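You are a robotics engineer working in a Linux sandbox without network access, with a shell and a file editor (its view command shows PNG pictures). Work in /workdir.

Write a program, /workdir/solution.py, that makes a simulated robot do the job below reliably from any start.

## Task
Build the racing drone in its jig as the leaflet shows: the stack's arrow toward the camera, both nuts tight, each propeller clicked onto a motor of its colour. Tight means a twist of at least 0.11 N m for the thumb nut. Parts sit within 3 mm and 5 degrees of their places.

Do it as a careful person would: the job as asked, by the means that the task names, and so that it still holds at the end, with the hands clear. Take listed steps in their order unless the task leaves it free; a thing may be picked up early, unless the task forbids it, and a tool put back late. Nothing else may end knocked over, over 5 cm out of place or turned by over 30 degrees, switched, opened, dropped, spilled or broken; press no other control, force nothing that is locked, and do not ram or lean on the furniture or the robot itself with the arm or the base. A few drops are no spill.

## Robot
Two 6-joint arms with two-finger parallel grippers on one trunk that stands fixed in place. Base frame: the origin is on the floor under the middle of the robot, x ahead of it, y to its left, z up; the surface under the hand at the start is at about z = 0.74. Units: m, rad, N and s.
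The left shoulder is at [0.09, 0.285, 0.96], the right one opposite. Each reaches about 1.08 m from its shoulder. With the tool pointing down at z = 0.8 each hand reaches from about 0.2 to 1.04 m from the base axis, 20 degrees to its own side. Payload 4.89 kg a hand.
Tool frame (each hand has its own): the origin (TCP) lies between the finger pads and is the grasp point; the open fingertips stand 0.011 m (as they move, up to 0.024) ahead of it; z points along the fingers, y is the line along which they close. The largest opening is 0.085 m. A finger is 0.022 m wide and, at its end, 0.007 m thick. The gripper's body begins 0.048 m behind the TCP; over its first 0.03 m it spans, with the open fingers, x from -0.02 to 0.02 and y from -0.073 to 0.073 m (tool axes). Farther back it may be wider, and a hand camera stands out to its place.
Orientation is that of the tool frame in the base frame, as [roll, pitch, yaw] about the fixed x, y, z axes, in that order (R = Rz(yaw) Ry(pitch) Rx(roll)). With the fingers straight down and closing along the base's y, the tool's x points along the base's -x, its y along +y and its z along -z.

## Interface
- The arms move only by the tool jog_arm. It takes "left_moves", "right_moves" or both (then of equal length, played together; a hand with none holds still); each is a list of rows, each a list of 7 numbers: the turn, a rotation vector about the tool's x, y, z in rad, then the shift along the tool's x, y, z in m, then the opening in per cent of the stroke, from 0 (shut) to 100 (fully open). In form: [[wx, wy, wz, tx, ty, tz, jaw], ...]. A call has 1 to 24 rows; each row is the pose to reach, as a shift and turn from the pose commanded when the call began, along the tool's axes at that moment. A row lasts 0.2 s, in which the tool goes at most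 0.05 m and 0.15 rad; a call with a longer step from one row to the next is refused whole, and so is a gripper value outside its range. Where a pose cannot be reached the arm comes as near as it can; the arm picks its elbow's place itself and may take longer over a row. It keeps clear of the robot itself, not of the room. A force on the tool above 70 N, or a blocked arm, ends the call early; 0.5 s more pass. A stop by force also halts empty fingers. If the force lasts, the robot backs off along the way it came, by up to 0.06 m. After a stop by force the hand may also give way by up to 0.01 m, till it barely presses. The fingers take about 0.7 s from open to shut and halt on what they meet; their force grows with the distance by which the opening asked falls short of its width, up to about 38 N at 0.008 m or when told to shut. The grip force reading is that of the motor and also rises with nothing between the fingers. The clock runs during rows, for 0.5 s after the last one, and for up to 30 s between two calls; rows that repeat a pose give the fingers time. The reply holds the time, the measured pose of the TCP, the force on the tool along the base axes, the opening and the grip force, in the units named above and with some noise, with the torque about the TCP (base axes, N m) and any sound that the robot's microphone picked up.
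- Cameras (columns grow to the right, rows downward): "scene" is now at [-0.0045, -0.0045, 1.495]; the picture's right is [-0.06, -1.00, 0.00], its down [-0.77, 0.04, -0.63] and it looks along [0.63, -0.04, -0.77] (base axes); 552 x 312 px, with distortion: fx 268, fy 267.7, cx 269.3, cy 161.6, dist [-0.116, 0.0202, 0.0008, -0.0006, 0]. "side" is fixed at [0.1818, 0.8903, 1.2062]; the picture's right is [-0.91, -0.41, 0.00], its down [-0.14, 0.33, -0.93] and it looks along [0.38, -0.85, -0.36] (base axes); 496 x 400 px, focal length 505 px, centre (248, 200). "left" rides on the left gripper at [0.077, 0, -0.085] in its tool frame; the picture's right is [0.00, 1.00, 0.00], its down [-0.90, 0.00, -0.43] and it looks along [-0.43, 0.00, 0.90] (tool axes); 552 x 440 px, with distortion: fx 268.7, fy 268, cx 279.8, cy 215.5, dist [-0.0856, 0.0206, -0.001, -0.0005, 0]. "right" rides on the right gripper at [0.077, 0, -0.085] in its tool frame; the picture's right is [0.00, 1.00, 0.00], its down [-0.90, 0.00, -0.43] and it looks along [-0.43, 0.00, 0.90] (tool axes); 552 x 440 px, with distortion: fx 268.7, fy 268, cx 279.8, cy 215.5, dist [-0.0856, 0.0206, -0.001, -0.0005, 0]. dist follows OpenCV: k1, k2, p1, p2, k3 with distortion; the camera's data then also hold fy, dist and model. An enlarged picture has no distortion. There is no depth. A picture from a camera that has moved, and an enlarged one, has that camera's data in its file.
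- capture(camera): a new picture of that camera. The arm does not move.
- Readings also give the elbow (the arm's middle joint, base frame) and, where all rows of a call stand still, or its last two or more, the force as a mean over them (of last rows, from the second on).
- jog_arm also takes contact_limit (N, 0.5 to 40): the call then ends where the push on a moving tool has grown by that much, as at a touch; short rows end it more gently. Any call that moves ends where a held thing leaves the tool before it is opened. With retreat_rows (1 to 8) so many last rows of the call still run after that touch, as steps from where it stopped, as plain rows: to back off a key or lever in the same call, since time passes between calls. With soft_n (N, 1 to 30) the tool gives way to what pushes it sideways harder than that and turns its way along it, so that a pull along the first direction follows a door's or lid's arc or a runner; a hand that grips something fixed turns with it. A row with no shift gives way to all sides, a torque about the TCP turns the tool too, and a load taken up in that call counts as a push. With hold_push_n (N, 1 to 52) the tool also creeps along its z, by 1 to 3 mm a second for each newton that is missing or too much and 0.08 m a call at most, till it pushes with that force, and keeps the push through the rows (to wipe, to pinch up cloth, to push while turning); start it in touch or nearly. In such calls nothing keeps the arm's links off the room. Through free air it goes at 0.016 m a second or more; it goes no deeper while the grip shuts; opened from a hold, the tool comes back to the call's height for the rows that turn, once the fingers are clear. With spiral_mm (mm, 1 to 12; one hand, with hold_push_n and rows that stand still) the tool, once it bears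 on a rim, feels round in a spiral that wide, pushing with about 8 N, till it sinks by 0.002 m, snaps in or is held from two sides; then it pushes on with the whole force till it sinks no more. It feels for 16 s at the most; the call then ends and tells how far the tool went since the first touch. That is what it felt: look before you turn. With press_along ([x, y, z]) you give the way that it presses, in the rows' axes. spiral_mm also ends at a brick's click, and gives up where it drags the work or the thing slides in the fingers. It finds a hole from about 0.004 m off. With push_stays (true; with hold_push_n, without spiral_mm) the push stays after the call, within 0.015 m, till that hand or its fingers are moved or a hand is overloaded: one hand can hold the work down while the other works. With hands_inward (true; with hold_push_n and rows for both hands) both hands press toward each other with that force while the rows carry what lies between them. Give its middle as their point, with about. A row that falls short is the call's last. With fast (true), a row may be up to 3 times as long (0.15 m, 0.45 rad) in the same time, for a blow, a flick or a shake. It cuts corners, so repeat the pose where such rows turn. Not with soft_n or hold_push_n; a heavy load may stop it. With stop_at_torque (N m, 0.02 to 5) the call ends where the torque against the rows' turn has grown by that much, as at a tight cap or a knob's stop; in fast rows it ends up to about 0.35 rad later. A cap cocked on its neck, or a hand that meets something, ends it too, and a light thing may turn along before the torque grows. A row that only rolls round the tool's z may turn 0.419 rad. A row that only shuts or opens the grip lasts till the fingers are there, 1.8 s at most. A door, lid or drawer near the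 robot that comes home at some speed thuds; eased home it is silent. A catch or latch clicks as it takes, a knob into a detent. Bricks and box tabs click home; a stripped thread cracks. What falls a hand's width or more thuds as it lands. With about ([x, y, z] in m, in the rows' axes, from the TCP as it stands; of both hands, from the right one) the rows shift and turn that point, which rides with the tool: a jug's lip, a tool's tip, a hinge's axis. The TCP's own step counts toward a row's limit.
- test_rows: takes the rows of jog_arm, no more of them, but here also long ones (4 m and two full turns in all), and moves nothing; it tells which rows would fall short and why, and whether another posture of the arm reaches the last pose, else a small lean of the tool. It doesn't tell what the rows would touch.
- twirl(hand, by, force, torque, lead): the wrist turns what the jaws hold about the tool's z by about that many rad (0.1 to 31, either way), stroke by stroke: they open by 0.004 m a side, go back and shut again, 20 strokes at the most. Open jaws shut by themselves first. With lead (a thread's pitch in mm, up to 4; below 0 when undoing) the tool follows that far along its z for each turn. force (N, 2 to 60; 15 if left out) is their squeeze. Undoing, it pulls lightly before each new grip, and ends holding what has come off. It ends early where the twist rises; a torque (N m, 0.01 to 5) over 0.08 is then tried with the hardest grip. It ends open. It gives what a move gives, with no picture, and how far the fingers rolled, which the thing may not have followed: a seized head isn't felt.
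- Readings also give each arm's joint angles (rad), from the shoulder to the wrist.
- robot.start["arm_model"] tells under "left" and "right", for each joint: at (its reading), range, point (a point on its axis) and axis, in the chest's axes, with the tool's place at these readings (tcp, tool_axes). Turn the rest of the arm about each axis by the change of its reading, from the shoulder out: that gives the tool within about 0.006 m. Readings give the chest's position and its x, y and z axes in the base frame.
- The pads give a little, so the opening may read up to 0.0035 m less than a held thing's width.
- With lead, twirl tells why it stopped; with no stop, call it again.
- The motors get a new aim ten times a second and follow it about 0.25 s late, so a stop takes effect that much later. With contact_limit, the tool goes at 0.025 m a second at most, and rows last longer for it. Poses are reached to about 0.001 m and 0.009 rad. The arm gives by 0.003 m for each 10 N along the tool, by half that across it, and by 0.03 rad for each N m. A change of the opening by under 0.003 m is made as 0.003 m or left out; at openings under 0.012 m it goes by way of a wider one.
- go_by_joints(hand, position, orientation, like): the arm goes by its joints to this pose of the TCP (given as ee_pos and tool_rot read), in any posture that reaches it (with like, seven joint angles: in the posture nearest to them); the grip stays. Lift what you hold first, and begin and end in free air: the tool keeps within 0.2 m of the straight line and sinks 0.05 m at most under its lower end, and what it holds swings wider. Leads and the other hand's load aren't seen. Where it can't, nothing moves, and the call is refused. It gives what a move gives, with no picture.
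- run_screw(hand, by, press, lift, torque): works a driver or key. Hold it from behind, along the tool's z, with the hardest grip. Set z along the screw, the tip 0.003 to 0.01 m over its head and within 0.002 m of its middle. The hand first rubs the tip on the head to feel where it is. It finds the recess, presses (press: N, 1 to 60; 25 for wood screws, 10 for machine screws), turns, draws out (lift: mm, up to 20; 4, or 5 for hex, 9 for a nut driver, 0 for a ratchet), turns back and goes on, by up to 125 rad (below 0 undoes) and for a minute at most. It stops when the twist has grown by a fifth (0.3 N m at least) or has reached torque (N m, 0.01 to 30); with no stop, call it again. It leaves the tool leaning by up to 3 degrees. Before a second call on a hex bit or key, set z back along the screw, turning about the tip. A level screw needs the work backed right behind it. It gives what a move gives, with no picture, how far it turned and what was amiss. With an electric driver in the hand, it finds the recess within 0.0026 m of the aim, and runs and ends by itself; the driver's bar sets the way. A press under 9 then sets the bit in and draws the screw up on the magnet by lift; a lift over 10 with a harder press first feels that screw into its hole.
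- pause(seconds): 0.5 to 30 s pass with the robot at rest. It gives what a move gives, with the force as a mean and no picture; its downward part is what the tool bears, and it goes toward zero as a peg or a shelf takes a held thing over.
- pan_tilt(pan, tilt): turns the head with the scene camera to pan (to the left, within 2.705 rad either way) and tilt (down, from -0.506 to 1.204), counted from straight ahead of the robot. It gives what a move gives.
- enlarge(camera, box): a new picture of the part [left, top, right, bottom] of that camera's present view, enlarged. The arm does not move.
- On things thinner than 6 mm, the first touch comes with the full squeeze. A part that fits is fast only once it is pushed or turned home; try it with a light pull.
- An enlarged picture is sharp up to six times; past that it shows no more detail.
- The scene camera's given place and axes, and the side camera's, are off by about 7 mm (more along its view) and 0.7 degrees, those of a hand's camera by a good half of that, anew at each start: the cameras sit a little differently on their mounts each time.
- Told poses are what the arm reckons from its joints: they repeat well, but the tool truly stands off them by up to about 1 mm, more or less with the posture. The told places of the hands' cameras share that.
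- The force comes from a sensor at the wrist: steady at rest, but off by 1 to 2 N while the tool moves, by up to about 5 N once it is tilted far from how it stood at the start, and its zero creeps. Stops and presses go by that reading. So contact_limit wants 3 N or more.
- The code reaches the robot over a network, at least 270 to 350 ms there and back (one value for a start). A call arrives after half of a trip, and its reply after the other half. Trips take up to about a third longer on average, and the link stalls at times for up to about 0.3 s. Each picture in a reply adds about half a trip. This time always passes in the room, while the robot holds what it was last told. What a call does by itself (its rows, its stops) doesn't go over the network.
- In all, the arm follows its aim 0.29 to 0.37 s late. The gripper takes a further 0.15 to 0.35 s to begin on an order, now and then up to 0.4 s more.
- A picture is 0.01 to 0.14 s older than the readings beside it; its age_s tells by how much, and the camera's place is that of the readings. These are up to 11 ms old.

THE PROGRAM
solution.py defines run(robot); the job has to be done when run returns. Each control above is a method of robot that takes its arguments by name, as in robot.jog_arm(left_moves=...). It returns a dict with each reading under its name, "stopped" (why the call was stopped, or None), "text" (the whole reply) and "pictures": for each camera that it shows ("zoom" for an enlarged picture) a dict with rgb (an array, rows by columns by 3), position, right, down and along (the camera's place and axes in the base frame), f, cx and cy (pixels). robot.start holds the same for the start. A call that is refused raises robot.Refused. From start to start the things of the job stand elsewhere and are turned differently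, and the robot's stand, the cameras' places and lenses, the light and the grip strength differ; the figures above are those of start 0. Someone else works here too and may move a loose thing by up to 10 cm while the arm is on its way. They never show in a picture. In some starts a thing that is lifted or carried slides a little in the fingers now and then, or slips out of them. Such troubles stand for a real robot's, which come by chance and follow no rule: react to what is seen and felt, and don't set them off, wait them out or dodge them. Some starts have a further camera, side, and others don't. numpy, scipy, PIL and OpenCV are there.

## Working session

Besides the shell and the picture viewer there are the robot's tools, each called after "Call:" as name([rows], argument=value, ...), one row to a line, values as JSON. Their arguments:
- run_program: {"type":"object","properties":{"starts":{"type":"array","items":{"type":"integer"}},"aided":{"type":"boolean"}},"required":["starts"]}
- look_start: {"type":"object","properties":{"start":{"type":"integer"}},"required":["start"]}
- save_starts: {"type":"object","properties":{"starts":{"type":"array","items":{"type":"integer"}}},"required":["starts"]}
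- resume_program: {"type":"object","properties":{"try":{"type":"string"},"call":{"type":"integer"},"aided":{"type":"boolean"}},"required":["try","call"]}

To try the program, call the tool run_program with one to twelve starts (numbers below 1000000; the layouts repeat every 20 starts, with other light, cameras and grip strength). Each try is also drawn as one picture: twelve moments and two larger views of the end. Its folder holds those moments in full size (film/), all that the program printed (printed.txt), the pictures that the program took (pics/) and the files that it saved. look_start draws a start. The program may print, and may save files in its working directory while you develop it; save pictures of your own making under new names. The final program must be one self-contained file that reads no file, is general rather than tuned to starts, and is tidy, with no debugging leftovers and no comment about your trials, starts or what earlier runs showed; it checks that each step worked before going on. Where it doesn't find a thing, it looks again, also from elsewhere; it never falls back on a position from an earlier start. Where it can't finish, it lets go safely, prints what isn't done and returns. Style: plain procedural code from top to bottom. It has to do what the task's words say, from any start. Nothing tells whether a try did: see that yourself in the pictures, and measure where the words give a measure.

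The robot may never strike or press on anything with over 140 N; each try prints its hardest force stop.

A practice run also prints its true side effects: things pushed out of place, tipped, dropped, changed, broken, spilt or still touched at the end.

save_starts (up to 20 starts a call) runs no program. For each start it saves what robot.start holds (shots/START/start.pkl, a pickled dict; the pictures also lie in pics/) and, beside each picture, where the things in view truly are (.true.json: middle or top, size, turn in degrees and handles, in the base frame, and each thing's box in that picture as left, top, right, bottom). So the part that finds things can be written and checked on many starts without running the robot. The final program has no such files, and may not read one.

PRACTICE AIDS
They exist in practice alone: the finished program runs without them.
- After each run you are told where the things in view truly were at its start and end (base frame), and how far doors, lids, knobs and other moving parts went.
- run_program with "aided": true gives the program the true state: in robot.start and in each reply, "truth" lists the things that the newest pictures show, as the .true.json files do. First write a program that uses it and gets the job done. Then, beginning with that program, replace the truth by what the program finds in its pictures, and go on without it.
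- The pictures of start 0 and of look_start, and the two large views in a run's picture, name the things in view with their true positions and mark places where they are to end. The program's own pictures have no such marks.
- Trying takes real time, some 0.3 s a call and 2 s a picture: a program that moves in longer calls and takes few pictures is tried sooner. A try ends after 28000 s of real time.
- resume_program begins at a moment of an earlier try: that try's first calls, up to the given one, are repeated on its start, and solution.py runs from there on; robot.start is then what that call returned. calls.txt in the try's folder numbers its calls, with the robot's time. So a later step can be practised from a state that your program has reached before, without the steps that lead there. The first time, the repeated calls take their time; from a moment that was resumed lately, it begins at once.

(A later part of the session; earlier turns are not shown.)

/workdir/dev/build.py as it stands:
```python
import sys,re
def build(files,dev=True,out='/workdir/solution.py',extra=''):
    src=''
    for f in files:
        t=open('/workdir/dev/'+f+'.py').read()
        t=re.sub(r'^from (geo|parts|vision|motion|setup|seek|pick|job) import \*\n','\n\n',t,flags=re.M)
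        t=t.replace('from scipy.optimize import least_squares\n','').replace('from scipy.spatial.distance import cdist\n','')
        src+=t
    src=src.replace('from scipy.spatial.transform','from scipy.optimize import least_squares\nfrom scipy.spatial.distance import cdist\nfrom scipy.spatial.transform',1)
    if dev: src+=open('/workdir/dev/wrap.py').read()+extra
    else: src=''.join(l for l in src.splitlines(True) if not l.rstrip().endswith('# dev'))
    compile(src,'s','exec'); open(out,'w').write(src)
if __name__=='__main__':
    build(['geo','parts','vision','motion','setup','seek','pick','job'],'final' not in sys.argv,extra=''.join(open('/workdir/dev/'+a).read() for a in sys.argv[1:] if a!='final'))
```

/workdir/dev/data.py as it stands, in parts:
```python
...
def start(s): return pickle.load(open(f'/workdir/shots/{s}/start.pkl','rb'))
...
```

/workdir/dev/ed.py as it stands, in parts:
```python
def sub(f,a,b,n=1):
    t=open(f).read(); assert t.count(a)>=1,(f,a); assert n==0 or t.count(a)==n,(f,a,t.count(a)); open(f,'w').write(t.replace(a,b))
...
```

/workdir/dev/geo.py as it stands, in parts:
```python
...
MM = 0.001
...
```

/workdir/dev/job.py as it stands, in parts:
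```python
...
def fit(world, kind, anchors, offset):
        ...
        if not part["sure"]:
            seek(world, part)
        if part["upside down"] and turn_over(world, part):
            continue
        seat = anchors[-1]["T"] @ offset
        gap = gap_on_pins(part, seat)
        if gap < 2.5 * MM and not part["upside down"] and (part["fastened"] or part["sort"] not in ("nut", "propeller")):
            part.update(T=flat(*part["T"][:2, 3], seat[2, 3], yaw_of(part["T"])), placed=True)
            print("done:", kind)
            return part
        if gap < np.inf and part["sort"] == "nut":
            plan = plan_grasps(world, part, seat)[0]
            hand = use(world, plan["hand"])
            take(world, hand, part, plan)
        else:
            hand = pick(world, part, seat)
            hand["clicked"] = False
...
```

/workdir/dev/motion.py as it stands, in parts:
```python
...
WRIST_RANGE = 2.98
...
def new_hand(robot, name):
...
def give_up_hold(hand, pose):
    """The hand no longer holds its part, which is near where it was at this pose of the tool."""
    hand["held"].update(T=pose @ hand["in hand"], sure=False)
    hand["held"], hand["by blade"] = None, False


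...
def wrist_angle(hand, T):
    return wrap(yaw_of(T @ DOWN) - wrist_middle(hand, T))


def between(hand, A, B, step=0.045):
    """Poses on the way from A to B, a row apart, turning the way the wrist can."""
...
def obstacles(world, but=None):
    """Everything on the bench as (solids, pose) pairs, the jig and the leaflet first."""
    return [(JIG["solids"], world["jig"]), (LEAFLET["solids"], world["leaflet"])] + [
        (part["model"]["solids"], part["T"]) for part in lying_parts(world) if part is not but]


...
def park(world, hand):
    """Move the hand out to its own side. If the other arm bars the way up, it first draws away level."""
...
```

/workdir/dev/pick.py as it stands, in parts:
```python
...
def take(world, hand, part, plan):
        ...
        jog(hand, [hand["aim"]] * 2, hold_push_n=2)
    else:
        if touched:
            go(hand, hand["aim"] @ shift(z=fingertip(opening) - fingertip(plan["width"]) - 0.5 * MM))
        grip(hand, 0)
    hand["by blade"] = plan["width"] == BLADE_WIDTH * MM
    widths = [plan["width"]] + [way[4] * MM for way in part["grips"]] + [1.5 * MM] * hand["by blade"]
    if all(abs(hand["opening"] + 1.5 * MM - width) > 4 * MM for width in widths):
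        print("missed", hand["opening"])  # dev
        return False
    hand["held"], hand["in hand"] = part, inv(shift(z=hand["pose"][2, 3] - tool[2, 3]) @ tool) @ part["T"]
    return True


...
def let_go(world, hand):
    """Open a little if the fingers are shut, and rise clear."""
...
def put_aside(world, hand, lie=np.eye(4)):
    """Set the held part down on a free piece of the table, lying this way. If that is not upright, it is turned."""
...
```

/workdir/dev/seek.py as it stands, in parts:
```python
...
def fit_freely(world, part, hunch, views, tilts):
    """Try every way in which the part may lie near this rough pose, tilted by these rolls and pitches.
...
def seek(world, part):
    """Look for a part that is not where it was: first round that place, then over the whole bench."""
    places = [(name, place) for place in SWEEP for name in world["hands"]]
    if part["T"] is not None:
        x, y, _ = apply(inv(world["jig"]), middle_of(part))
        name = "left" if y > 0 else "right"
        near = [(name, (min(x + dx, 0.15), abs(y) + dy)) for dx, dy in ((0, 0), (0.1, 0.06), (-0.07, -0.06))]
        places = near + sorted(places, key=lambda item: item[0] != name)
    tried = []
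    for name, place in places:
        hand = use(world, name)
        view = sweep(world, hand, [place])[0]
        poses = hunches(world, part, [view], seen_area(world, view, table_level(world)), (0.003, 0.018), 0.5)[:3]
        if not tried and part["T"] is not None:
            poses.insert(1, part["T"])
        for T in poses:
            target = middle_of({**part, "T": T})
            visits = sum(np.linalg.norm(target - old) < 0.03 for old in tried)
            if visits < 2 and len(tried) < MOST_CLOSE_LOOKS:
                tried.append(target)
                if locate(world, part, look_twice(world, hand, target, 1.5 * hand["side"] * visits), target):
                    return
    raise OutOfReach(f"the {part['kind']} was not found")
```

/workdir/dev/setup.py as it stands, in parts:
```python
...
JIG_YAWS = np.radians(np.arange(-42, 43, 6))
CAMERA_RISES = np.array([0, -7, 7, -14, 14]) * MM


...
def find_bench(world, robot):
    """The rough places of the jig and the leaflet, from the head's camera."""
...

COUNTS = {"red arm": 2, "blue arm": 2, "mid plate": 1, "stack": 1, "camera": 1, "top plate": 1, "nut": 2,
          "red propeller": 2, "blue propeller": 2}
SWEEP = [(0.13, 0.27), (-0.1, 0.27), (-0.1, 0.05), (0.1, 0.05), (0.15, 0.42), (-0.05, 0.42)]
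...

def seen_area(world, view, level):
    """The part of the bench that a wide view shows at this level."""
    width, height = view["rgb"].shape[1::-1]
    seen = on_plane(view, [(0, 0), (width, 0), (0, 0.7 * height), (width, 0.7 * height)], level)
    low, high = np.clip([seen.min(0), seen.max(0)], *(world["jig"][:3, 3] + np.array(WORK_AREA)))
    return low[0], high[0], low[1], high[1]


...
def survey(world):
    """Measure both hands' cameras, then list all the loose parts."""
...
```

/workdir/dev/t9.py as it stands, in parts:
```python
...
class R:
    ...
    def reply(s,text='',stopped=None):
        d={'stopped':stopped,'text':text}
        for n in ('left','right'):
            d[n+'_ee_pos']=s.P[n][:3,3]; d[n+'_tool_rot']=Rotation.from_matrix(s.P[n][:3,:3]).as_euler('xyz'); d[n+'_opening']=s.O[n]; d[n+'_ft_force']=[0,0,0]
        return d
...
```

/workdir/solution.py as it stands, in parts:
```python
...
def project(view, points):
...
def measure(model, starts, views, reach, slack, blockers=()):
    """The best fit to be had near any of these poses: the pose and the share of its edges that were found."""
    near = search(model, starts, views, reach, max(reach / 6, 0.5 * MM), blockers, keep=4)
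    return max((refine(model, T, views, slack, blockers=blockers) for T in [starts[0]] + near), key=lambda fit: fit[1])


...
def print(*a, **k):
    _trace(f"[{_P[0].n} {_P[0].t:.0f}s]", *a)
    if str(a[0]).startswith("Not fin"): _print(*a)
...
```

```bash
cd /workdir/dev; cat geo.py; cat motion.py
```

```text
import cv2
import numpy as np
from scipy.spatial.transform import Rotation

MM = 0.001
UP = (0, 0, 1)


# ---------------------------------------------------------------- poses (4 x 4 matrices)

def shift(x=0.0, y=0.0, z=0.0):
    T = np.eye(4)
    T[:3, 3] = x, y, z
    return T


def twist(v):
    """Pose from a rotation vector v[:3] and a shift v[3:]."""
    T = shift(*v[3:])
    T[:3, :3] = cv2.Rodrigues(np.array(v[:3], float))[0]
    return T


def untwist(T):
    return np.r_[Rotation.from_matrix(T[:3, :3]).as_rotvec(), T[:3, 3]]


def turn(x=0.0, y=0.0, z=0.0):
    return twist([x, y, z, 0, 0, 0])


def flat(x, y, z, yaw):
    return shift(x, y, z) @ turn(z=yaw)


def turned(T, angles):
    return [T @ turn(z=angle) for angle in angles]


def at_height(T, z):
    return shift(z=z - T[2, 3]) @ T


def inv(T):
    return np.linalg.inv(T)


def apply(T, points):
    return np.asarray(points, float) @ T[:3, :3].T + T[:3, 3]


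def wrap(angle):
    return (angle + np.pi) % (2 * np.pi) - np.pi


def yaw_of(T):
    return np.arctan2(T[1, 0] - T[0, 1], T[0, 0] + T[1, 1])


def tilt_of(T):
    return np.arccos(np.clip(T[2, 2], -1, 1))


# ---------------------------------------------------------------- wire models (drawn in mm)

def new_model():
    return {"edges": [], "rods": [], "solids": [], "spots": []}


def ring(x, y, r, n=24):
    a = (np.arange(n) + 0.5) * 2 * np.pi / n
    return np.c_[x + r * np.cos(a), y + r * np.sin(a)]


def rectangle(x0, x1, y0, y1, r=0.0):
    corners = [(x1 - r, y1 - r), (x0 + r, y1 - r), (x0 + r, y0 + r), (x1 - r, y0 + r)]
    if r == 0:
        return np.array(corners, float)
    return np.array([(x + r * np.cos(a), y + r * np.sin(a)) for k, (x, y) in enumerate(corners)
                     for a in (k + np.linspace(0, 1, 5)) * np.pi / 2])


def add_line(model, a, b, face1, face2, step):
    """Sample points of a straight edge; it shows where one of its two faces does."""
    a, b = np.array(a, float), np.array(b, float)
    length = np.linalg.norm(b - a)
    n = max(1, round(length / step))
    for s in (np.arange(n) + 0.5) / n:
        model["edges"].append(np.r_[(a + s * (b - a)) * MM, (b - a) / length, face1, face2])


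def sides_of(outline):
    for a, b in zip(outline, np.roll(outline, -1, axis=0)):
        out = np.array([b[1] - a[1], a[0] - b[0], 0.0])
        yield a, b, out / np.linalg.norm(out)


def add_mark(model, outline, z, step=1.5):
    """An outline on a top face: a print or the rim of a hole."""
    for a, b, _ in sides_of(outline):
        add_line(model, [*a, z], [*b, z], UP, UP, step)


def add_solid(model, outline, z0, z1):
    """A convex prism that hides what lies behind it."""
    planes = [[*out, out[:2] @ a * MM] for a, _, out in sides_of(outline)]
    model["solids"].append(np.array(planes + [[0, 0, 1, z1 * MM], [0, 0, -1, -z0 * MM]]))


def add_prism(model, outline, z0, z1, step=1.5, foot=True, solid=True):
    for a, b, out in sides_of(outline):
        add_line(model, [*a, z1], [*b, z1], UP, out, step)
        if foot:
            add_line(model, [*a, z0], [*b, z0], (0, 0, -1), out, step)
    if solid:
        add_solid(model, outline, z0, z1)


def add_rod(model, x, y, r, z0, z1, step=1.5):
    """The two flanks of an upright cylinder."""
    n = max(1, round((z1 - z0) / step))
    for s in (np.arange(n) + 0.5) / n:
        model["rods"].append(np.array([x, y, z0 + s * (z1 - z0), r]) * MM)


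def add_cylinder(model, x, y, r, z0, z1, n=32, foot=True):
    add_prism(model, ring(x, y, r, n), z0, z1, 9, foot, False)
    add_rod(model, x, y, r, z0, z1)
    add_solid(model, ring(x, y, r, 10), z0, z1)


def add_pin(model, x, y, r, z0, z1, tip, cone):
    add_rod(model, x, y, r, z0, z1 - cone)
    add_mark(model, ring(x, y, tip, 10), z1, 9)
    add_solid(model, ring(x, y, r, 8), z0, z1 - cone)


def add_spots(model, colour, points, z):
    """A group of points that all show one colour."""
    model["spots"].append((colour, np.array([(x, y, z) for x, y in points]) * MM))


def finish(model):
    return {**model, "edges": np.reshape(model["edges"], (-1, 12)), "rods": np.reshape(model["rods"], (-1, 4))}


# ---------------------------------------------------------------- pictures

def project(view, points):
    c = apply(inv(view["T"]), points)
    x, y = c[..., 0] / np.maximum(c[..., 2], 1e-3), c[..., 1] / np.maximum(c[..., 2], 1e-3)
    k1, k2, p1, p2 = view["dist"][:4]
    r2 = np.minimum(x * x + y * y, 4.0)
    k = 1 + k1 * r2 + k2 * r2 * r2
    u = x * k + 2 * p1 * x * y + p2 * (r2 + 2 * x * x)
    v = y * k + 2 * p2 * x * y + p1 * (r2 + 2 * y * y)
    return np.stack([view["K"][0, 0] * u + view["K"][0, 2], view["K"][1, 1] * v + view["K"][1, 2]], -1)


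def on_plane(view, pixels, z):
    """Where the rays through these pixels meet the level z."""
    xy = cv2.undistortPoints(np.array(pixels, float).reshape(-1, 1, 2), view["K"], view["dist"]).reshape(-1, 2)
    rays = np.c_[xy, np.ones(len(xy))] @ view["T"][:3, :3].T
    eye = view["T"][:3, 3]
    return eye + rays * ((z - eye[2]) / np.minimum(rays[:, 2], -1e-3))[:, None]


def hidden(eye, points, solids, margin):
    """Which points lie behind one of the convex solids, each grown by margin."""
    gone = np.zeros(len(points), bool)
    for planes in solids:
        room = planes[:, 3] + margin - planes[:, :3] @ eye
        rate = (points - eye) @ planes[:, :3].T
        t = room / np.where(np.abs(rate) < 1e-12, 1e-12, rate)
        enter = np.where(rate < -1e-12, t, 0).max(1)
        leave = np.where(rate < -1e-12, 1, t).min(1)
        gone |= np.maximum(enter, 0) < np.minimum(leave, 1)
    return gone


def covered(view, points, blockers=(), margin=0.3 * MM):
    """Which points the view's own blockers, or these further ones, keep out of its sight."""
    gone = np.zeros(len(points), bool)
    for solids, place in list(blockers) + view["blockers"]:
        gone |= hidden(apply(inv(place), view["T"][:3, 3]), apply(inv(place), points), solids, margin)
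    return gone


def visible_edges(model, T, view, blockers=(), most=5000):
    """Points and directions, in the model's frame, of its edges that this view can see."""
    eye = apply(inv(T), view["T"][:3, 3])
    edges, rods = model["edges"], model["rods"]
    sight = eye - edges[:, :3]
    sight /= np.linalg.norm(sight, axis=1, keepdims=True)
    edges = edges[np.maximum((sight * edges[:, 6:9]).sum(1), (sight * edges[:, 9:]).sum(1)) > 0.12]
    points, along = [edges[:, :3]], [edges[:, 3:6]]
    sight = eye - rods[:, :3]
    reach = np.linalg.norm(sight[:, :2], axis=1)
    aslant = reach > np.maximum(0.15 * np.abs(sight[:, 2]), 1.5 * rods[:, 3])
    for side in (-1, 1):
        a = np.arctan2(sight[aslant, 1], sight[aslant, 0]) + side * np.arccos(rods[aslant, 3] / reach[aslant])
        points.append(rods[aslant, :3] + rods[aslant, 3:] * np.c_[np.cos(a), np.sin(a), 0 * a])
        along.append(np.tile([0.0, 0.0, 1.0], (len(a), 1)))
    stride = max(1, sum(map(len, points)) // most)
    points, along = np.vstack(points)[::stride], np.vstack(along)[::stride]
    world = apply(T, points)
    pixels = project(view, world)
    keep = ((pixels > 4) & (pixels < np.array(view["rgb"].shape[1::-1]) - 5)).all(1)
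    keep &= ~hidden(eye, points, model["solids"], -0.2 * MM) & ~covered(view, world, blockers)
    return points[keep], along[keep]


def edge_pixels(view, T, points, along):
    """The edges in the picture: their pixels and unit normals."""
    pixels = project(view, apply(T, points))
    d = project(view, apply(T, points + along * 0.1 * MM)) - pixels
    return pixels, np.c_[-d[:, 1], d[:, 0]] / (np.linalg.norm(d, axis=1, keepdims=True) + 1e-9)


def edge_steps(view, pixels, normals, reach):
    """Colour steps across each edge within reach pixels: their offsets and strengths (0 where none)."""
    s = np.arange(-reach - 1.5, reach + 1.6, 0.5)
    profile = 0
    for aside in (-1.0, 0.0, 1.0):
        at = pixels[:, None] + normals[:, None] * s[None, :, None] + aside * normals[:, None, ::-1] * (1, -1)
        profile = profile + cv2.remap(view["image"], at.astype(np.float32), None, cv2.INTER_LINEAR,
                                      borderMode=cv2.BORDER_REPLICATE) / 3
    step = np.sqrt(((profile[:, 4:] - profile[:, :-4]) ** 2).mean(2))
    before, here, after = step[:, :-2], step[:, 1:-1], step[:, 2:]
    peak = (here >= before) & (here > after)
    offset = s[3:-3] + 0.25 * (before - after) / np.minimum(before - 2 * here + after, -1e-6) * peak
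    return offset, np.where(peak, here, 0)


def match_edges(view, pixels, normals, spread):
    """For each edge point the likeliest colour step: its offset and a weight from 0 to 1."""
    offset, strength = edge_steps(view, pixels, normals, np.ceil(2.5 * spread))
    clear = strength ** 2 / (strength ** 2 + view["grain"] ** 2) * (strength > 0.5 * view["grain"])
    liking = clear * (strength / (strength.max(1, keepdims=True) + 1e-6)) ** 0.7 * np.exp(-0.5 * (offset / spread) ** 2)
    best = np.arange(len(pixels)), liking.argmax(1)
    return offset[best], clear[best]


def make_view(picture, fix=np.eye(4), blockers=()):
    told = shift(*picture["position"])
    told[:3, :3] = Rotation.from_matrix(np.c_[picture["right"], picture["down"], picture["along"]]).as_matrix()
    K = np.array([[picture["f"], 0, picture["cx"] - 0.5], [0, picture.get("fy", picture["f"]), picture["cy"] - 0.5], [0, 0, 1]])
    image = cv2.GaussianBlur(255 * (picture["rgb"].astype(np.float32) / 255) ** 0.65, (0, 0), 0.6)
    grain = 4 + 3 * np.median(np.abs(image[:, 2:] - image[:, :-2]))
    return {"rgb": picture["rgb"], "image": image, "grain": grain, "told": told, "T": told @ fix, "K": K,
            "dist": np.array(picture.get("dist", np.zeros(5)), float), "blockers": list(blockers), "masks": {}}


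def slope_maps(view, blur):
    """Gradient direction (as a doubled angle) and saturating strength of the picture at this blur."""
    image = cv2.GaussianBlur(view["image"], (0, 0), blur)
    gx, gy = cv2.Sobel(image, -1, 1, 0) / 4, cv2.Sobel(image, -1, 0, 1) / 4
    c, s, power = (gx * gx - gy * gy).mean(2), (2 * gx * gy).mean(2), (gx * gx + gy * gy).mean(2)
    size = np.sqrt(power) + 1e-6
    gain = size / (size + 2.5 * view["grain"] / (1 + blur)) / (power + 1e-6)
    return c * gain, s * gain


def search(model, starts, views, reach, step, blockers=(), keep=1):
    """Slide each start pose over a level grid; returns the poses whose edges agree best with the views."""
    scales = [view["K"][0, 0] / np.linalg.norm(starts[0][:3, 3] - view["T"][:3, 3]) for view in views]
    maps = [slope_maps(view, max(0.5, 0.45 * step * scale)) for view, scale in zip(views, scales)]
    axis = np.arange(-round(reach / step), round(reach / step) + 1) * step
    grid = np.array([(x, y, 0) for x in axis for y in axis])
    found = []
    for T in starts:
        total, count = np.zeros(len(grid)), 10
        for view, (cos2, sin2) in zip(views, maps):
            points, along = visible_edges(model, T, view, blockers, 250)
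            if len(points):
                _, n = edge_pixels(view, T, points, along)
                at = project(view, apply(T, points)[None] + grid[:, None]).astype(np.float32)
                agree = (cv2.remap(cos2, at, None, cv2.INTER_LINEAR) * (n[:, 0] ** 2 - n[:, 1] ** 2)
                         + cv2.remap(sin2, at, None, cv2.INTER_LINEAR) * 2 * n[:, 0] * n[:, 1])
                total, count = total + np.maximum(agree, -0.1).sum(1), count + len(points)
        found.append((total.max() / count, shift(*grid[total.argmax()]) @ T))
    return [T for _, T in sorted(found, key=lambda item: -item[0])[:keep]]


def refine(model, T, views, slack, spreads=(3, 2, 1.4, 1, 1), blockers=()):
    """Fit the model's pose to the edges in the views.

    slack is how far the pose may plausibly differ from T (rad and m, in the model's axes).
    Returns the pose and the share of its visible edges that were found.
    """
    prior = T
    stiff = np.diag(1 / np.array(slack, float) ** 2)
    nudges = [twist(v) for v in np.eye(6) * 1e-5]
    share = 0.0
    for spread in spreads:
        seen = [(view, *visible_edges(model, T, view, blockers)) for view in views]
        seen = [item for item in seen if len(item[1])]
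        count = sum(len(item[1]) for item in seen)
        if count < 12:
            return T, 0.0
        for _ in range(3):
            H, g, hits = stiff.copy(), -stiff @ untwist(inv(prior) @ T), 0.0
            for view, points, along in seen:
                pixels, normals = edge_pixels(view, T, points, along)
                unit = max(1, 0.25 * MM * view["K"][0, 0] / np.linalg.norm(apply(T, points[0]) - view["T"][:3, 3]))
                offset, clear = match_edges(view, pixels, normals, spread * unit)
                J = np.stack([((project(view, apply(T @ d, points)) - pixels) * normals).sum(1) for d in nudges], 1) / 1e-5
                weight = clear / (1 + (offset / (0.7 * spread * unit)) ** 2) ** 2 / (spread * unit) ** 2
                H += J.T @ (J * weight[:, None])
                g += J.T @ (weight * offset)
                hits += ((np.abs(offset) < unit) & (clear > 0.4)).sum()
            T = T @ twist(np.linalg.solve(H, g))
            share = hits / count
    return T, share
from vision import *
from scipy.spatial.distance import cdist
# ---------------------------------------------------------------- the hands

DOWN = turn(y=np.pi)
STROKE = 85.2 * MM
WRIST_OFFSET = 0.134
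WRIST_RANGE = 2.98
CAMERA_BOX = (40, 108, -27, 27, -135, -68)
WRIST_BOX = (-70, 70, -70, 70, -330, -230)
JIG_THICKNESS = 12 * MM
LOOSE_HEIGHT = 38 * MM
GIVE = 0.43 * MM


class Unfinished(Exception):
    """The job can't go on."""


class OutOfReach(Unfinished):
    """A part can't be had for now."""


def tool_pose(x, y, z, yaw):
    return flat(x, y, z, yaw) @ DOWN


def fingertip(opening):
    """How far the fingertips stand ahead of the TCP."""
    return (np.sqrt(57.5 ** 2 - (opening / MM / 2 - 5.6) ** 2) - 33.2) * MM


def hand_boxes(opening):
    """Boxes round the fingers, their links and the gripper's body, in mm of the tool frame."""
    half, tip = opening / MM / 2, fingertip(opening) / MM
    boxes = [(-40, 40, -62, 62, -230, -48)]
    for low, high, thick, wide in ((tip - 12, tip, 8, 11), (tip - 38, tip - 12, 14, 11), (-48, tip - 38, 32, 19)):
        boxes += [(-wide, wide, half, half + thick, low, high), (-wide, wide, -half - thick, -half, low, high)]
    return boxes


def hand_solids(opening):
    model = new_model()
    for box in hand_boxes(opening)[1:]:
        add_solid(model, rectangle(*box[:4]), *box[4:])
    return model["solids"]


def hand_points(opening):
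    """Points that fill the hand, its camera and the wrist, closer together toward the fingertips."""
    points = []
    for box in hand_boxes(opening) + [CAMERA_BOX, WRIST_BOX]:
        step = 3.5 if box[5] > 0 else 9 if box[4] > -50 else 30
        axes = [np.linspace(a, b, int((b - a) / step) + 2) for a, b in zip(box[::2], box[1::2])]
        points.append(np.stack(np.meshgrid(*axes), -1).reshape(-1, 3))
    return np.vstack(points) * MM


def distances(points, obstacles):
    """At least how far each point is from the obstacles, which are (solids, pose) pairs."""
    least = np.ones(len(points))
    for solids, place in obstacles:
        local = apply(inv(place), points)
        for planes in solids:
            least = np.minimum(least, (planes[:, :3] @ local.T - planes[:, 3:]).max(0))
    return least


def clearance(points, obstacles):
    return distances(points, obstacles).min()


def new_hand(robot, name):
    hand = {"robot": robot, "name": name, "side": 1 if name == "left" else -1, "jaw": 100.0, "fix": np.eye(4),
            "base": np.add(robot.start["arm_model"][name]["point"][0], robot.start["chest position"]),
            "pose": None, "held": None, "by blade": False, "clicked": False}
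    take_readings(hand, robot.start)
    lens = make_view(robot.start["pictures"][name])
    hand.update(aim=hand["pose"], mount=inv(hand["pose"]) @ lens["told"], K=lens["K"], dist=lens["dist"],
                size=np.array(lens["rgb"].shape[1::-1]))
    return hand


def give_up_hold(hand, pose):
    """The hand no longer holds its part, which is near where it was at this pose of the tool."""
    hand["held"].update(T=pose @ hand["in hand"], sure=False)
    hand["held"], hand["by blade"] = None, False


def take_readings(hand, reply):
    name, before = hand["name"], hand["pose"]
    hand["pose"] = shift(*reply[name + "_ee_pos"])
    hand["pose"][:3, :3] = Rotation.from_euler("xyz", reply[name + "_tool_rot"]).as_matrix()
    hand["opening"], hand["force"] = reply[name + "_opening"], np.array(reply[name + "_ft_force"])
    hand["clicked"] |= any(word in str(reply.get("heard")) for word in ("snap", "click"))
    if hand["held"] and f"({name} hand): the held thing left" in (reply["stopped"] or ""):
        print("SLIPPED", hand["held"]["kind"], hand["pose"][:3, 3], hand["opening"])  # dev
        give_up_hold(hand, hand["pose"])
    elif hand["held"] and hand["opening"] < 2 * MM and not hand["by blade"]:
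        print("GONE", hand["held"]["kind"], hand["pose"][:3, 3], hand["opening"])  # dev
        give_up_hold(hand, before)


def crowding(hand, T):
    """How deep the wrist would stand in the space in front of a shoulder, where the arm meets itself or the other one."""
    wrist, (x, y) = apply(T, (0, 0, -0.27))[:2], hand["base"][:2]
    return max(0.0, 0.24 - np.linalg.norm(wrist - (x + 0.06, y)), 2 * (0.28 - np.linalg.norm(wrist - (x, -y))))


def wrist_middle(hand, T):
    """The tool's yaw at which the wrist would be in the middle of its range."""
    x, y = T[:2, 3] - hand["base"][:2]
    return np.arctan2(y, x) + hand["side"] * np.arcsin(min(1, WRIST_OFFSET / np.hypot(x, y)))


def wrist_angle(hand, T):
    return wrap(yaw_of(T @ DOWN) - wrist_middle(hand, T))


def between(hand, A, B, step=0.045):
    """Poses on the way from A to B, a row apart, turning the way the wrist can."""
    ends = []
    for T in (A, B):
        yaw = wrist_middle(hand, T) + wrist_angle(hand, T)
        ends.append(np.r_[T[:3, 3], yaw, untwist(T @ DOWN @ turn(z=-yaw))[:3]])
    change = ends[1] - ends[0]
    n = int(max(np.linalg.norm(change[:3]) / step, np.linalg.norm(change[3:]) / 0.13)) + 1
    return [shift(*v[:3]) @ turn(*v[4:]) @ tool_pose(0, 0, 0, v[3]) for v in np.linspace(*ends, n + 1)[1:]]


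def through(hand, goals, step=0.045):
    return [T for A, B in zip([hand["aim"]] + goals, goals) for T in between(hand, A, B, step)]


def rows_for(hand, poses):
    """The poses as rows, whose turns may add up to more than half a turn."""
    rows, last = [], np.zeros(3)
    for T in poses:
        row = untwist(inv(hand["aim"]) @ T)
        other_way = row[:3] * (1 - 2 * np.pi / (np.linalg.norm(row[:3]) + 1e-9))
        last = min(row[:3], other_way, key=lambda v: np.linalg.norm(v - last))
        rows.append([*map(float, last), *map(float, row[3:]), hand["jaw"]])
    return {hand["name"] + "_moves": rows}


def reaches(hand, T):
    """Whether the arm can come down along the fingers to this pose."""
    poses = through(hand, [T @ shift(z=-0.05)])[::-3][::-1] + [T]
    short = hand["robot"].test_rows(**rows_for(hand, poses)).get(hand["name"] + " hand would fall short", "")
    print("reaches" if not short else "SHORT", hand["name"], T[:3, 3], len(poses), short[:120]) if short else 0  # dev
    return not {str(len(poses) - 1), str(len(poses))} & set(short.split("(")[0].replace(",", " ").split())


def jog(hand, poses, **options):
    """Play the poses as rows. Returns why the hand did not get to the end, or None."""
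    for first in range(0, len(poses), 24):
        batch = poses[first:first + 24]
        reply = hand["robot"].jog_arm(**rows_for(hand, batch), **options)
        take_readings(hand, reply)
        if "spiral_mm" in options or "left the tool" in (reply["stopped"] or ""):
            hand["aim"] = hand["pose"]
            return reply["stopped"]
        if "hold_push_n" in options:
            batch = [at_height(T, hand["pose"][2, 3] - GIVE * max(0, hand["force"][2])) for T in batch]
        if reply["stopped"]:
            line = [T for A, B in zip([hand["aim"]] + batch, batch) for T in between(hand, A, B, 0.3 * MM)]
            hand["aim"] = min(line, key=lambda T: np.linalg.norm(untwist(inv(T) @ hand["pose"]) * (.1, .1, .1, 1, 1, 1)))
            return reply["stopped"]
        hand["aim"] = batch[-1]
        miss = untwist(inv(hand["aim"]) @ hand["pose"])
        turned_by, off_by = np.linalg.norm(miss[:3]), np.linalg.norm(miss[3:]) - 1.2 * GIVE * np.linalg.norm(hand["force"])
        if turned_by > 0.03 or off_by > 2 * MM:
            print("RESYNC", (miss * 1000).round(1), hand["force"])  # dev
            hand["aim"] = hand["pose"]
            if turned_by > 0.05 or off_by > 6 * MM:
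                return "out of reach"
    return None


def go(hand, *goals, step=0.045, **options):
    return jog(hand, through(hand, list(goals), step), **options)


def set_opening(hand, opening):
    """The opening for the rows to come."""
    hand["jaw"] = float(np.clip(100 * (opening + 0.4 * MM) / STROKE, 0, 100)) if opening > 0 else 0.0


def grip(hand, opening):
    set_opening(hand, opening)
    return jog(hand, [hand["aim"]])


def table_level(world):
    return world["jig"][2, 3] - JIG_THICKNESS


def lying_parts(world):
    held = [hand["held"] for hand in world["hands"].values()]
    return [part for part in world["parts"] if part["T"] is not None and not any(part is other for other in held)]


def obstacles(world, but=None):
    """Everything on the bench as (solids, pose) pairs, the jig and the leaflet first."""
    return [(JIG["solids"], world["jig"]), (LEAFLET["solids"], world["leaflet"])] + [
        (part["model"]["solids"], part["T"]) for part in lying_parts(world) if part is not but]


def floor_at(z):
    return [np.array([[0.0, 0.0, 1.0, 0.0]])], shift(z=z)


def leaflet_room(world, points):
    return clearance(points, [(LEAFLET["solids"], world["leaflet"])])


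def moving_points(hand):
    """Points of the hand and of what it holds, in the tool's frame."""
    points = hand_points(max(hand["opening"], hand["jaw"] / 100 * STROKE))[::5]
    return np.vstack([points, outline(hand["held"], hand["in hand"])]) if hand["held"] else points


def cruising_height(world, hand):
    """The TCP's height at which the fingers and what they hold pass over everything on the bench."""
    return world["jig"][2, 3] + 0.06 + max(fingertip(0), moving_points(hand)[:, 2].max())


def passing_heights(world, hand, poses):
    """The heights at which the hand can pass these poses: with a load, no higher than the things near it demand."""
    if not hand["held"]:
        return np.full(len(poses), cruising_height(world, hand))
    tops = np.vstack([outline(part, part["T"]) for part in lying_parts(world)])
    heights = []
    for T in poses:
        body = apply(at_height(T, 0), moving_points(hand))
        needed = np.where(cdist(body[:, :2], tops[:, :2]) < 0.028, tops[:, 2] + 0.012, 0).max(1)
        heights.append((np.maximum(needed, table_level(world) + LOOSE_HEIGHT) - body[:, 2]).max())
    return np.array(heights)


def route(world, hand, goal, back):
    """Poses up to a safe height, across (by way of a line this much nearer to the robot) and down to the goal."""
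    step = 0.025 if hand["held"] else 0.04
    ends = [at_height(T, 0) for T in (hand["aim"], goal)]
    line = max(T[0, 3] for T in ends) - back
    stops = [ends[0], *(shift(x=min(0, line - T[0, 3])) @ T for T in ends), ends[1]]
    level = stops[:1] + [T for A, B in zip(stops, stops[1:]) if not np.allclose(A, B) for T in between(hand, A, B, step)]
    heights = passing_heights(world, hand, level)
    heights[0] = max(heights[0], hand["aim"][2, 3])
    heights[-1] = max(heights[-1], goal[2, 3])
    rows = np.arange(len(level))
    across = [at_height(T, (heights - 0.025 * np.abs(rows - k)).max()) for k, T in enumerate(level)]
    up = between(hand, hand["aim"], across[0], step) if across[0][2, 3] > hand["aim"][2, 3] + 0.1 * MM else []
    down = between(hand, across[-1], goal, step) if across[-1][2, 3] > goal[2, 3] + 0.1 * MM else []
    return up + across[1:] + down or [goal]


def travel(world, hand, goal):
    """Go to the goal over the things on the bench, drawing back from the leaflet where need be.

    Returns why the hand did not get there, or None.
    """
    routes, body = [], moving_points(hand)
    for back in (0, 0.05, 0.1, 0.16, 0.24):
        poses = route(world, hand, goal, back)
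        routes.append((leaflet_room(world, np.vstack([apply(T, body) for T in poses])), back, poses))
        if routes[-1][0] > 0.015:
            break
    room, _, poses = max(routes, key=lambda item: min(item[0], 0.015) - 0.01 * item[1])
    if room < min(0, leaflet_room(world, apply(hand["aim"], body))) - 2 * MM:
        print("NO WAY", room, goal[:3, 3])  # dev
        return "no way past the leaflet"
    stopped = jog(hand, poses)
    if "passed its limit" in (stopped or ""):
        world["bumps"] += 1
        if world["bumps"] == 2:
            raise Unfinished("the arm meets something that it does not know of")
    return stopped


def rise(world, hand):
    """Draw the empty hand back along its fingers, then lift it to where it can travel."""
    clear = hand["aim"] @ shift(z=-0.015)
    top = at_height(clear, max(clear[2, 3], cruising_height(world, hand)))
    return jog(hand, between(hand, hand["aim"], clear, 0.008) + between(hand, clear, top, 0.025))


def park(world, hand):
    """Move the hand out to its own side. If the other arm bars the way up, it first draws away level."""
    goal = tool_pose(0.45, hand["side"] * 0.6, world["jig"][2, 3] + 0.25, 0)
    if np.linalg.norm(hand["aim"][:3, 3] - goal[:3, 3]) > 0.02 and travel(world, hand, goal):
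        if hand["aim"][2, 3] > cruising_height(world, hand) - 0.02:
            go(hand, shift(0.04, hand["side"] * 0.06) @ hand["aim"], step=0.01, contact_limit=6)
        travel(world, hand, goal)


def use(world, name):
    """This hand, with the other one out of its way."""
    for other, hand in world["hands"].items():
        if other != name:
            park(world, hand)
    return world["hands"][name]


def look(world, hand, points=None, margin=8 * MM):
    """A view from the hand's camera: all of it, or enlarged round these points."""
    if points is None:
        picture = hand["robot"].capture(camera=hand["name"])["pictures"][hand["name"]]
    else:
        lens = {"T": hand["pose"] @ hand["mount"] @ hand["fix"], "K": hand["K"], "dist": hand["dist"]}
        pixels = np.clip(project(lens, np.vstack([points + d for d in np.vstack([np.eye(3), -np.eye(3)]) * margin])), 0, hand["size"])
        size = hand["size"] * np.clip((np.ptp(pixels, axis=0) / hand["size"]).max(), 1 / 5, 1)
        corner = np.clip((pixels.min(0) + pixels.max(0) - size) / 2, 0, hand["size"] - size)
        picture = hand["robot"].enlarge(camera=hand["name"], box=[*map(float, corner), *map(float, corner + size)])["pictures"]["zoom"]
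    view = make_view(picture, hand["fix"])
    view["tool"] = view["told"] @ inv(hand["mount"])
    view["blockers"] = [(hand_solids(hand["opening"]), view["tool"]), (LEAFLET["solids"], world["leaflet"])]
    return view
```

```bash
cd /workdir/dev; cat wrap.py; cat ev.sh; head -12 ../runs/033_start92/calls.txt | cut -c1-200; grep -i "left the tool\|thud" ../runs/033_start92/calls.txt | cut -c1-250; grep -c . ../runs/033_start92/calls.txt; tail -5 ../runs/033_start92/printed.txt | cut -c1-200
```

```text
# ---- development wrapper
import pickle as _pickle, time as _time, traceback as _tb
np.set_printoptions(precision=4, suppress=True, linewidth=200)
_LOG = []
_TR = open("trace.txt", "w")
def _trace(*a):
    _print(*a, file=_TR); _TR.flush()
class _Proxy:
    def __init__(s, r):
        s.r = r; s.start = r.start; s.Refused = r.Refused; s.t = r.start["t"]; s.n = 0; s.limit = s.t + 2400
        _LOG.append(("start", {}, r.start))
    def __getattr__(s, name):
        if name.startswith("__"): raise AttributeError(name)
        def call(**kw):
            if s.t > s.limit: raise RuntimeError("watchdog")
            rep = getattr(s.r, name)(**kw); s.n += 1
            _LOG.append((name, kw, rep)); s.t = rep.get("t", s.t)
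            extra = [l for l in rep.get("text", "").split("\n") if l and not l.startswith(("left", "right", "chest", "head", "t:", "stops so far"))]
            if name in ("jog_arm", "twirl", "pause") and extra:
                _trace(f"[{s.n}]    {name}:", " | ".join(extra))
            return rep
        return call
_print = print
_P = [None]
def print(*a, **k):
    _trace(f"[{_P[0].n} {_P[0].t:.0f}s]", *a)
    if str(a[0]).startswith("Not fin"): _print(*a)
_run = run
def run(robot):
    _P[0] = _Proxy(robot); t = _time.time()
    try: _run(_P[0])
    except Exception: _trace(_tb.format_exc()); _print(_tb.format_exc()[-600:])
    finally:
        for _, _, rep in _LOG:
            for p in (rep.get("pictures") or {}).values():
                p["rgb"] = cv2.imencode(".png", p["rgb"])[1]
        _pickle.dump(_LOG, open("log.pkl", "wb"))
        _print("real", round(_time.time() - t), "cpu", round(_time.process_time()), "sim", _P[0].t, "calls", _P[0].n)
#!/bin/bash
for r in /workdir/runs/$1_start*; do f=$r/trace.txt; echo "${r##*start} snaps $(grep -c 'heard:.*snap' $f) tight $(grep -c 'torque asked' $f) thud $(grep -c 'thud' $f) locate $(grep -c '] locate' $f) $(grep -h 'SLIPPED\|GONE\|NO WAY\|missed\|aside\|slide\|draw out\|Not fin\|Error' $f | sed -E 's/ [0-9]+s\]/]/; s/ \[[- 0-9.]*\].*//' | cut -c1-50 | tr '\n' ';')"; done
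1 4.1 s jog_arm
2 7.2 s jog_arm
3 7.5 s capture
4 16.3 s jog_arm
5 18.5 s jog_arm
6 18.8 s capture
7 26.1 s jog_arm
8 26.4 s capture
9 32.0 s jog_arm
10 32.3 s capture
11 35.4 s jog_arm
12 35.7 s capture
423
real 3783 cpu 294 sim 1230.3 calls 423
```

```bash
cd /workdir/dev; python3 - <<'EOF'
from ed import *
sub('geo.py','import cv2\nimport numpy as np\n','''"""Builds the racing drone in its jig.

The hands' cameras are first measured against the jig. Every part is then found by its colours and edges, looked at
again just before it is taken, measured in the fingers, lined up with its seat and felt down its pins. Nuts are run
down to a torque, propellers pressed until they click, and all else is inspected on its seat. A part that is lost on
the way is sought, set upright if need be, and taken again.
"""
import cv2
import numpy as np
''')
between('motion.py','    if hand["held"] and f"({name} hand): the held thing left"','\n\ndef crowding','''    slipped = f"({name} hand): the held thing left" in (reply["stopped"] or "")
    empty = hand["opening"] < 2 * MM and not hand["by blade"]
    if hand["held"] and (slipped or empty):
        print(f"The {hand['held']['kind']} has left the fingers.")
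        print("SLIPPED" if slipped else "GONE", hand["held"]["kind"], hand["pose"][:3, 3], hand["opening"])  # dev
        give_up_hold(hand, hand["pose"] if slipped else before)
''')
sub('pick.py','''        print("missed", hand["opening"])  # dev
''','''        print(f"The fingers missed the {part['kind']}.")
''')
sub('seek.py','''    places = [(name, place) for place in SWEEP for name in world["hands"]]
''','''    print(f"Looking for the {part['kind']}.")
    places = [(name, place) for place in SWEEP for name in world["hands"]]
''')
sub('job.py','print("done:", kind)','print(f"The {kind} is fitted.")')
between('job.py','def run(robot):',None,'''def stand_clear(world, hand):
    """Lay down what the hand still holds, and move it away from the work."""
    try:
        if hand["held"]:
            put_aside(world, hand)
        let_go(world, hand)
        park(world, hand)
    except (Unfinished, hand["robot"].Refused) as reason:
        print(f"The {hand['name']} hand could not be moved clear: {reason}.")


def run(robot):
    world = {"hands": {name: new_hand(robot, name) for name in ("left", "right")}, "parts": [], "stands": [], "bumps": 0}
    try:
        find_bench(world, robot)
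        survey(world)
        build(world)
        print("The drone is built.")
    except (Unfinished, robot.Refused) as reason:
        undone = [part["kind"] for part in world["parts"] if not part["placed"]] or ["all parts"]
        print(f"Not finished: {reason}. Still to fit: {', '.join(undone)}.")
    if "leaflet" in world:
        for hand in world["hands"].values():
            stand_clear(world, hand)
''')
# constants of the survey to the head of their section
t=open('setup.py').read(); i=t.index('COUNTS = '); j=t.index('def seen_area'); block=t[i:j].rstrip()+'\n'
t=t[:i]+t[j:]; t=t.replace('CAMERA_RISES = np.array([0, -7, 7, -14, 14]) * MM\n','CAMERA_RISES = np.array([0, -7, 7, -14, 14]) * MM\n'+block); open('setup.py','w').write(t)
EOF
python3 build.py final; cd ..; wc solution.py; awk 'length>130{print NR": "length": "$0}' solution.py; python3 - <<'EOF'
import re
t=open('/workdir/solution.py').read()
for m in re.finditer(r'\n{4,}',t): print('blank run at',t[:m.start()].count('\n'))
print([l for l in t.split('\n') if 'print(' in l])
print([l for l in t.split('\n') if '#' in l])
EOF
python3 -m pyflakes solution.py 2>&1 | head; python3 -m pycodestyle --max-line-length=130 solution.py 2>&1 | head
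```

```text
 2008 13358 98421 solution.py
1051: 134:         pixels = np.clip(project(lens, np.vstack([points + d for d in np.vstack([np.eye(3), -np.eye(3)]) * margin])), 0, hand["size"])
1054: 135:         picture = hand["robot"].enlarge(camera=hand["name"], box=[*map(float, corner), *map(float, corner + size)])["pictures"]["zoom"]
1335: 135:                     fits += [(score - 0.06 * side, T) for score, T in fit_freely(world, {**part, "model": model}, hunch, views, tilts)]
1461: 131:     """The part's pinches that can be made where it lies: the tool's pose in its frame, width, depth and the best lie to end in."""
1633: 134:                 if within_reach and abs(wrist_angle(hand, T)) < WRIST_RANGE - 0.3 and -0.2 < spread.min() and spread.max() < farthest:
1899: 132:     T, share = measure(part["model"], starts, views, 2 * MM, (0.03, 0.03, 0.03, 3 * MM, 3 * MM, 3 * MM), obstacles(world, part)[2:])
['        print(f"The {hand[\'held\'][\'kind\']} has left the fingers.")', '    print(f"Looking for the {part[\'kind\']}.")', '        print(f"The fingers missed the {part[\'kind\']}.")', '            print(f"The {kind} is fitted.")', '        print(f"The {hand[\'name\']} hand could not be moved clear: {reason}.")', '        print("The drone is built.")', '        print(f"Not finished: {reason}. Still to fit: {\', \'.join(undone)}.")']
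['# ---------------------------------------------------------------- poses (4 x 4 matrices)', '# ---------------------------------------------------------------- wire models (drawn in mm)', '# ---------------------------------------------------------------- pictures', '# ---------------------------------------------------------------- the things (z = 0 is the underside)', '# How each sort of part is handled, in mm and degrees of its own frame.', '#   core: the middle of its most telling piece       lies: the turns about x and y at which it can lie fallen over', '#   grips: for setting it on its seat                pinches: for standing it up or moving it within reach', '#   copies: how many yaws of it fit its seat         holes: what has to line up', '#   entry: how far over its seat it meets its pins   rest: how far over its seat it stops until it is fastened', "#   sight: where in the tool's frame its seat shows past it          crown: where a fingertip can press it", "#   passing: for turning it over: the giver's fingertip height and width, and how far beside and past them the taker grips", '# ---------------------------------------------------------------- finding things', '# Bands of hue, each as its centre, half width and least saturation. Glare turns gold pale and yellow.', '# ---------------------------------------------------------------- the hands', '# ---------------------------------------------------------------- getting to know the bench', '# ---------------------------------------------------------------- finding a loose part again', '# ---------------------------------------------------------------- picking a part up', '# ---------------------------------------------------------------- setting it on its seat']
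python3.13: No module named pyflakes
python3.13: No module named pycodestyle
```

```bash
cd /workdir/dev; python3 - <<'EOF'
from ed import *
sub('motion.py','''        pixels = np.clip(project(lens, np.vstack([points + d for d in np.vstack([np.eye(3), -np.eye(3)]) * margin])), 0, hand["size"])
''','''        grown = np.vstack([points + way * margin for way in np.vstack([np.eye(3), -np.eye(3)])])
        pixels = np.clip(project(lens, grown), 0, hand["size"])
''')
sub('motion.py','''        picture = hand["robot"].enlarge(camera=hand["name"], box=[*map(float, corner), *map(float, corner + size)])["pictures"]["zoom"]
''','''        box = [*map(float, corner), *map(float, corner + size)]
        picture = hand["robot"].enlarge(camera=hand["name"], box=box)["pictures"]["zoom"]
''')
sub('seek.py','''                    fits += [(score - 0.06 * side, T) for score, T in fit_freely(world, {**part, "model": model}, hunch, views, tilts)]
''','''                    fits += [(score - 0.06 * side, T)
                             for score, T in fit_freely(world, {**part, "model": model}, hunch, views, tilts)]
''')
sub('pick.py','''    """The part's pinches that can be made where it lies: the tool's pose in its frame, width, depth and the best lie to end in."""''',
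'''    """The pinches that can be made where the part lies: the tool's pose in its frame, width, depth and best lie to end in."""''')
sub('pick.py','''                if within_reach and abs(wrist_angle(hand, T)) < WRIST_RANGE - 0.3 and -0.2 < spread.min() and spread.max() < farthest:
''','''                on_table = -0.2 < spread.min() and spread.max() < farthest
                if within_reach and on_table and abs(wrist_angle(hand, T)) < WRIST_RANGE - 0.3:
''')
sub('job.py','''    T, share = measure(part["model"], starts, views, 2 * MM, (0.03, 0.03, 0.03, 3 * MM, 3 * MM, 3 * MM), obstacles(world, part)[2:])
''','''    slack = (0.03, 0.03, 0.03, 3 * MM, 3 * MM, 3 * MM)
    T, share = measure(part["model"], starts, views, 2 * MM, slack, obstacles(world, part)[2:])
''')
EOF
python3 build.py final; cd ..; python3 - <<'EOF'
import ast,re,builtins
t=open('/workdir/solution.py').read(); m=ast.parse(t)
top=[]
for n in m.body:
    if isinstance(n,(ast.FunctionDef,ast.ClassDef)): top.append(n.name)
    elif isinstance(n,ast.Assign): top+=[x.id for tg in n.targets for x in ast.walk(tg) if isinstance(x,ast.Name)]
    elif isinstance(n,(ast.Import,ast.ImportFrom)): top+=[a.asname or a.name for a in n.names]
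loads=[x.id for x in ast.walk(m) if isinstance(x,ast.Name) and isinstance(x.ctx,ast.Load)]
print('unused top',[n for n in top if n not in loads]); print('dups',{n for n in top if top.count(n)>1})
for f in ast.walk(m):
    if isinstance(f,ast.FunctionDef):
        st={x.id for x in ast.walk(f) if isinstance(x,ast.Name) and isinstance(x.ctx,ast.Store)}|{a.arg for g in ast.walk(f) if isinstance(g,(ast.FunctionDef,ast.Lambda)) for a in g.args.args+([g.args.vararg] if g.args.vararg else [])+([g.args.kwarg] if g.args.kwarg else [])}|{h.name for h in ast.walk(f) if isinstance(h,ast.ExceptHandler)}|{g.name for g in ast.walk(f) if isinstance(g,ast.FunctionDef) and g is not f}
        ld={x.id for x in ast.walk(f) if isinstance(x,ast.Name) and isinstance(x.ctx,ast.Load)}
        if st-ld-{'_'}: print(f.name,'unused',st-ld-{'_'})
        if ld-st-set(top)-set(dir(builtins)): print(f.name,'undefined',ld-st-set(top)-set(dir(builtins)))
print(max(map(len,t.split('\n'))), re.findall(r'open\(|pickle|truth|aided',t))
L=t.split('\n')
for i,l in enumerate(L):
    if l.startswith('# -----'): print(i,[bool(x) for x in L[i-3:i+3]])
EOF
head -20 solution.py; cd dev; cat t9.py | head -40
```

```text
unused top ['run']
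dups set()
go undefined {'step'}
put_aside unused {'part'}
hand_over unused {'touched'}
set_down unused {'part'}
build unused {None}
misfit undefined {'corners', 'views', 'poses', 'rough'}
130 []
17 [True, False, False, True, False, True]
72 [True, False, False, True, False, True]
155 [True, False, False, True, False, True]
325 [True, False, False, True, False, True]
653 [True, False, False, True, False, True]
746 [True, False, False, True, False, True]
1062 [True, False, False, True, False, True]
1193 [True, False, False, True, False, True]
1383 [True, False, False, True, False, True]
1748 [True, False, False, True, False, True]
"""Builds the racing drone in its jig.

The hands' cameras are first measured against the jig. Every part is then found by its colours and edges, looked at
again just before it is taken, measured in the fingers, lined up with its seat and felt down its pins. Nuts are run
down to a torque, propellers pressed until they click, and all else is inspected on its seat. A part that is lost on
the way is sought, set upright if need be, and taken again.
"""
import cv2
import numpy as np
from scipy.optimize import least_squares
from scipy.spatial.distance import cdist
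from scipy.spatial.transform import Rotation

MM = 0.001
UP = (0, 0, 1)


# ---------------------------------------------------------------- poses (4 x 4 matrices)

def shift(x=0.0, y=0.0, z=0.0):
# kinematic smoke test of the whole job with perfect vision
from data import *
import numpy as np, sys, time, subprocess, inspect as insp
import build as B
B.build(['geo','parts','vision','motion','setup','seek','pick','job'],False,'/tmp/sol_final.py')
G={}; exec(open('/tmp/sol_final.py').read(),G); globals().update({k:v for k,v in G.items() if not k.startswith('__')})
np.set_printoptions(precision=3,suppress=True,linewidth=170)
KIND={'red motor arm':'red arm','blue motor arm':'blue arm','flight stack':'stack','flight camera':'camera','thumb nut':'nut','red racing propeller':'red propeller','blue racing propeller':'blue propeller','mid plate':'mid plate','top plate':'top plate'}
class R:
    class Refused(Exception): pass
    def reply(s,text='',stopped=None):
        d={'stopped':stopped,'text':text}
        for n in ('left','right'):
            d[n+'_ee_pos']=s.P[n][:3,3]; d[n+'_tool_rot']=Rotation.from_matrix(s.P[n][:3,:3]).as_euler('xyz'); d[n+'_opening']=s.O[n]; d[n+'_ft_force']=[0,0,0]
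        return d
    def twirl(s,hand,**k): return s.reply('','rose to the torque asked for')
    def jog_arm(s,**k):
        n='left' if 'left_moves' in k else 'right'; rows=k[n+'_moves']; P0=s.P[n]; last=P0; h=s.w['hands'][n]
        st=[f.function for f in insp.stack()[1:7]]
        s.t+=0.2*len(rows)+0.9; s.calls+=1
        for r in rows:
            T=P0@twist(r[:6]); d=untwist(inv(last)@T); assert np.linalg.norm(d[:3])<=0.15 and np.linalg.norm(d[3:])<=0.05,(st,d); last=T
            if 'travel' in st:
                c=clearance(apply(T,moving_points(h)),obstacles(s.w)+[floor_at(0.74)])
                if c<s.worst[0]: s.worst=(c,st[st.index('travel')+1],h['held'] and h['held']['kind'])
            assert abs(wrist_angle(h,T))<3.1,st
        s.P[n]=last
        if 'lower' in st and h['held']['sort']=='nut': s.P[n]=shift(z=0.006)@last; return s.reply('','touch')
        if not h['held']: s.O[n]=rows[-1][6]/100*STROKE
        if 'take' in st and rows[-1][6]==0: s.O[n]=[f for f in insp.stack() if f.function=='take'][0].frame.f_locals['plan']['width']-0.001
        if 'press' in st and 'contact_limit' in k: return s.reply('','touch')
        return {**s.reply(),'heard':'snap' if 'press' in st and 'hold_push_n' in k else None}
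    def test_rows(s,**k):
        n='left' if 'left_moves' in k else 'right'; rows=k[n+'_moves']; h=s.w['hands'][n]; T=s.P[n]@twist(rows[-1][:6]); assert len(rows)<=24
        bad=crowding(h,T)>0.05 or 0.24-np.linalg.norm(apply(T,(0,0,-0.27))[:2]-h['base'][:2]-(0.06,0))>0.022 or (h['side']*T[1,3]<-0.22 and T[0,3]<0.36)
        return {n+' hand would fall short':f'row {len(rows)} (x)'} if bad else {}
def mk(s):
    r=R(); r.start=start(s); r.t=0; r.calls=0; r.worst=(1,)
    world = {"hands": {name: new_hand(r, name) for name in ("left", "right")},'parts':[],'stands':[],'bumps':0}
    r.w=world; r.P={n:h['pose'] for n,h in world['hands'].items()}; r.O={n:0.085 for n in r.P}
```

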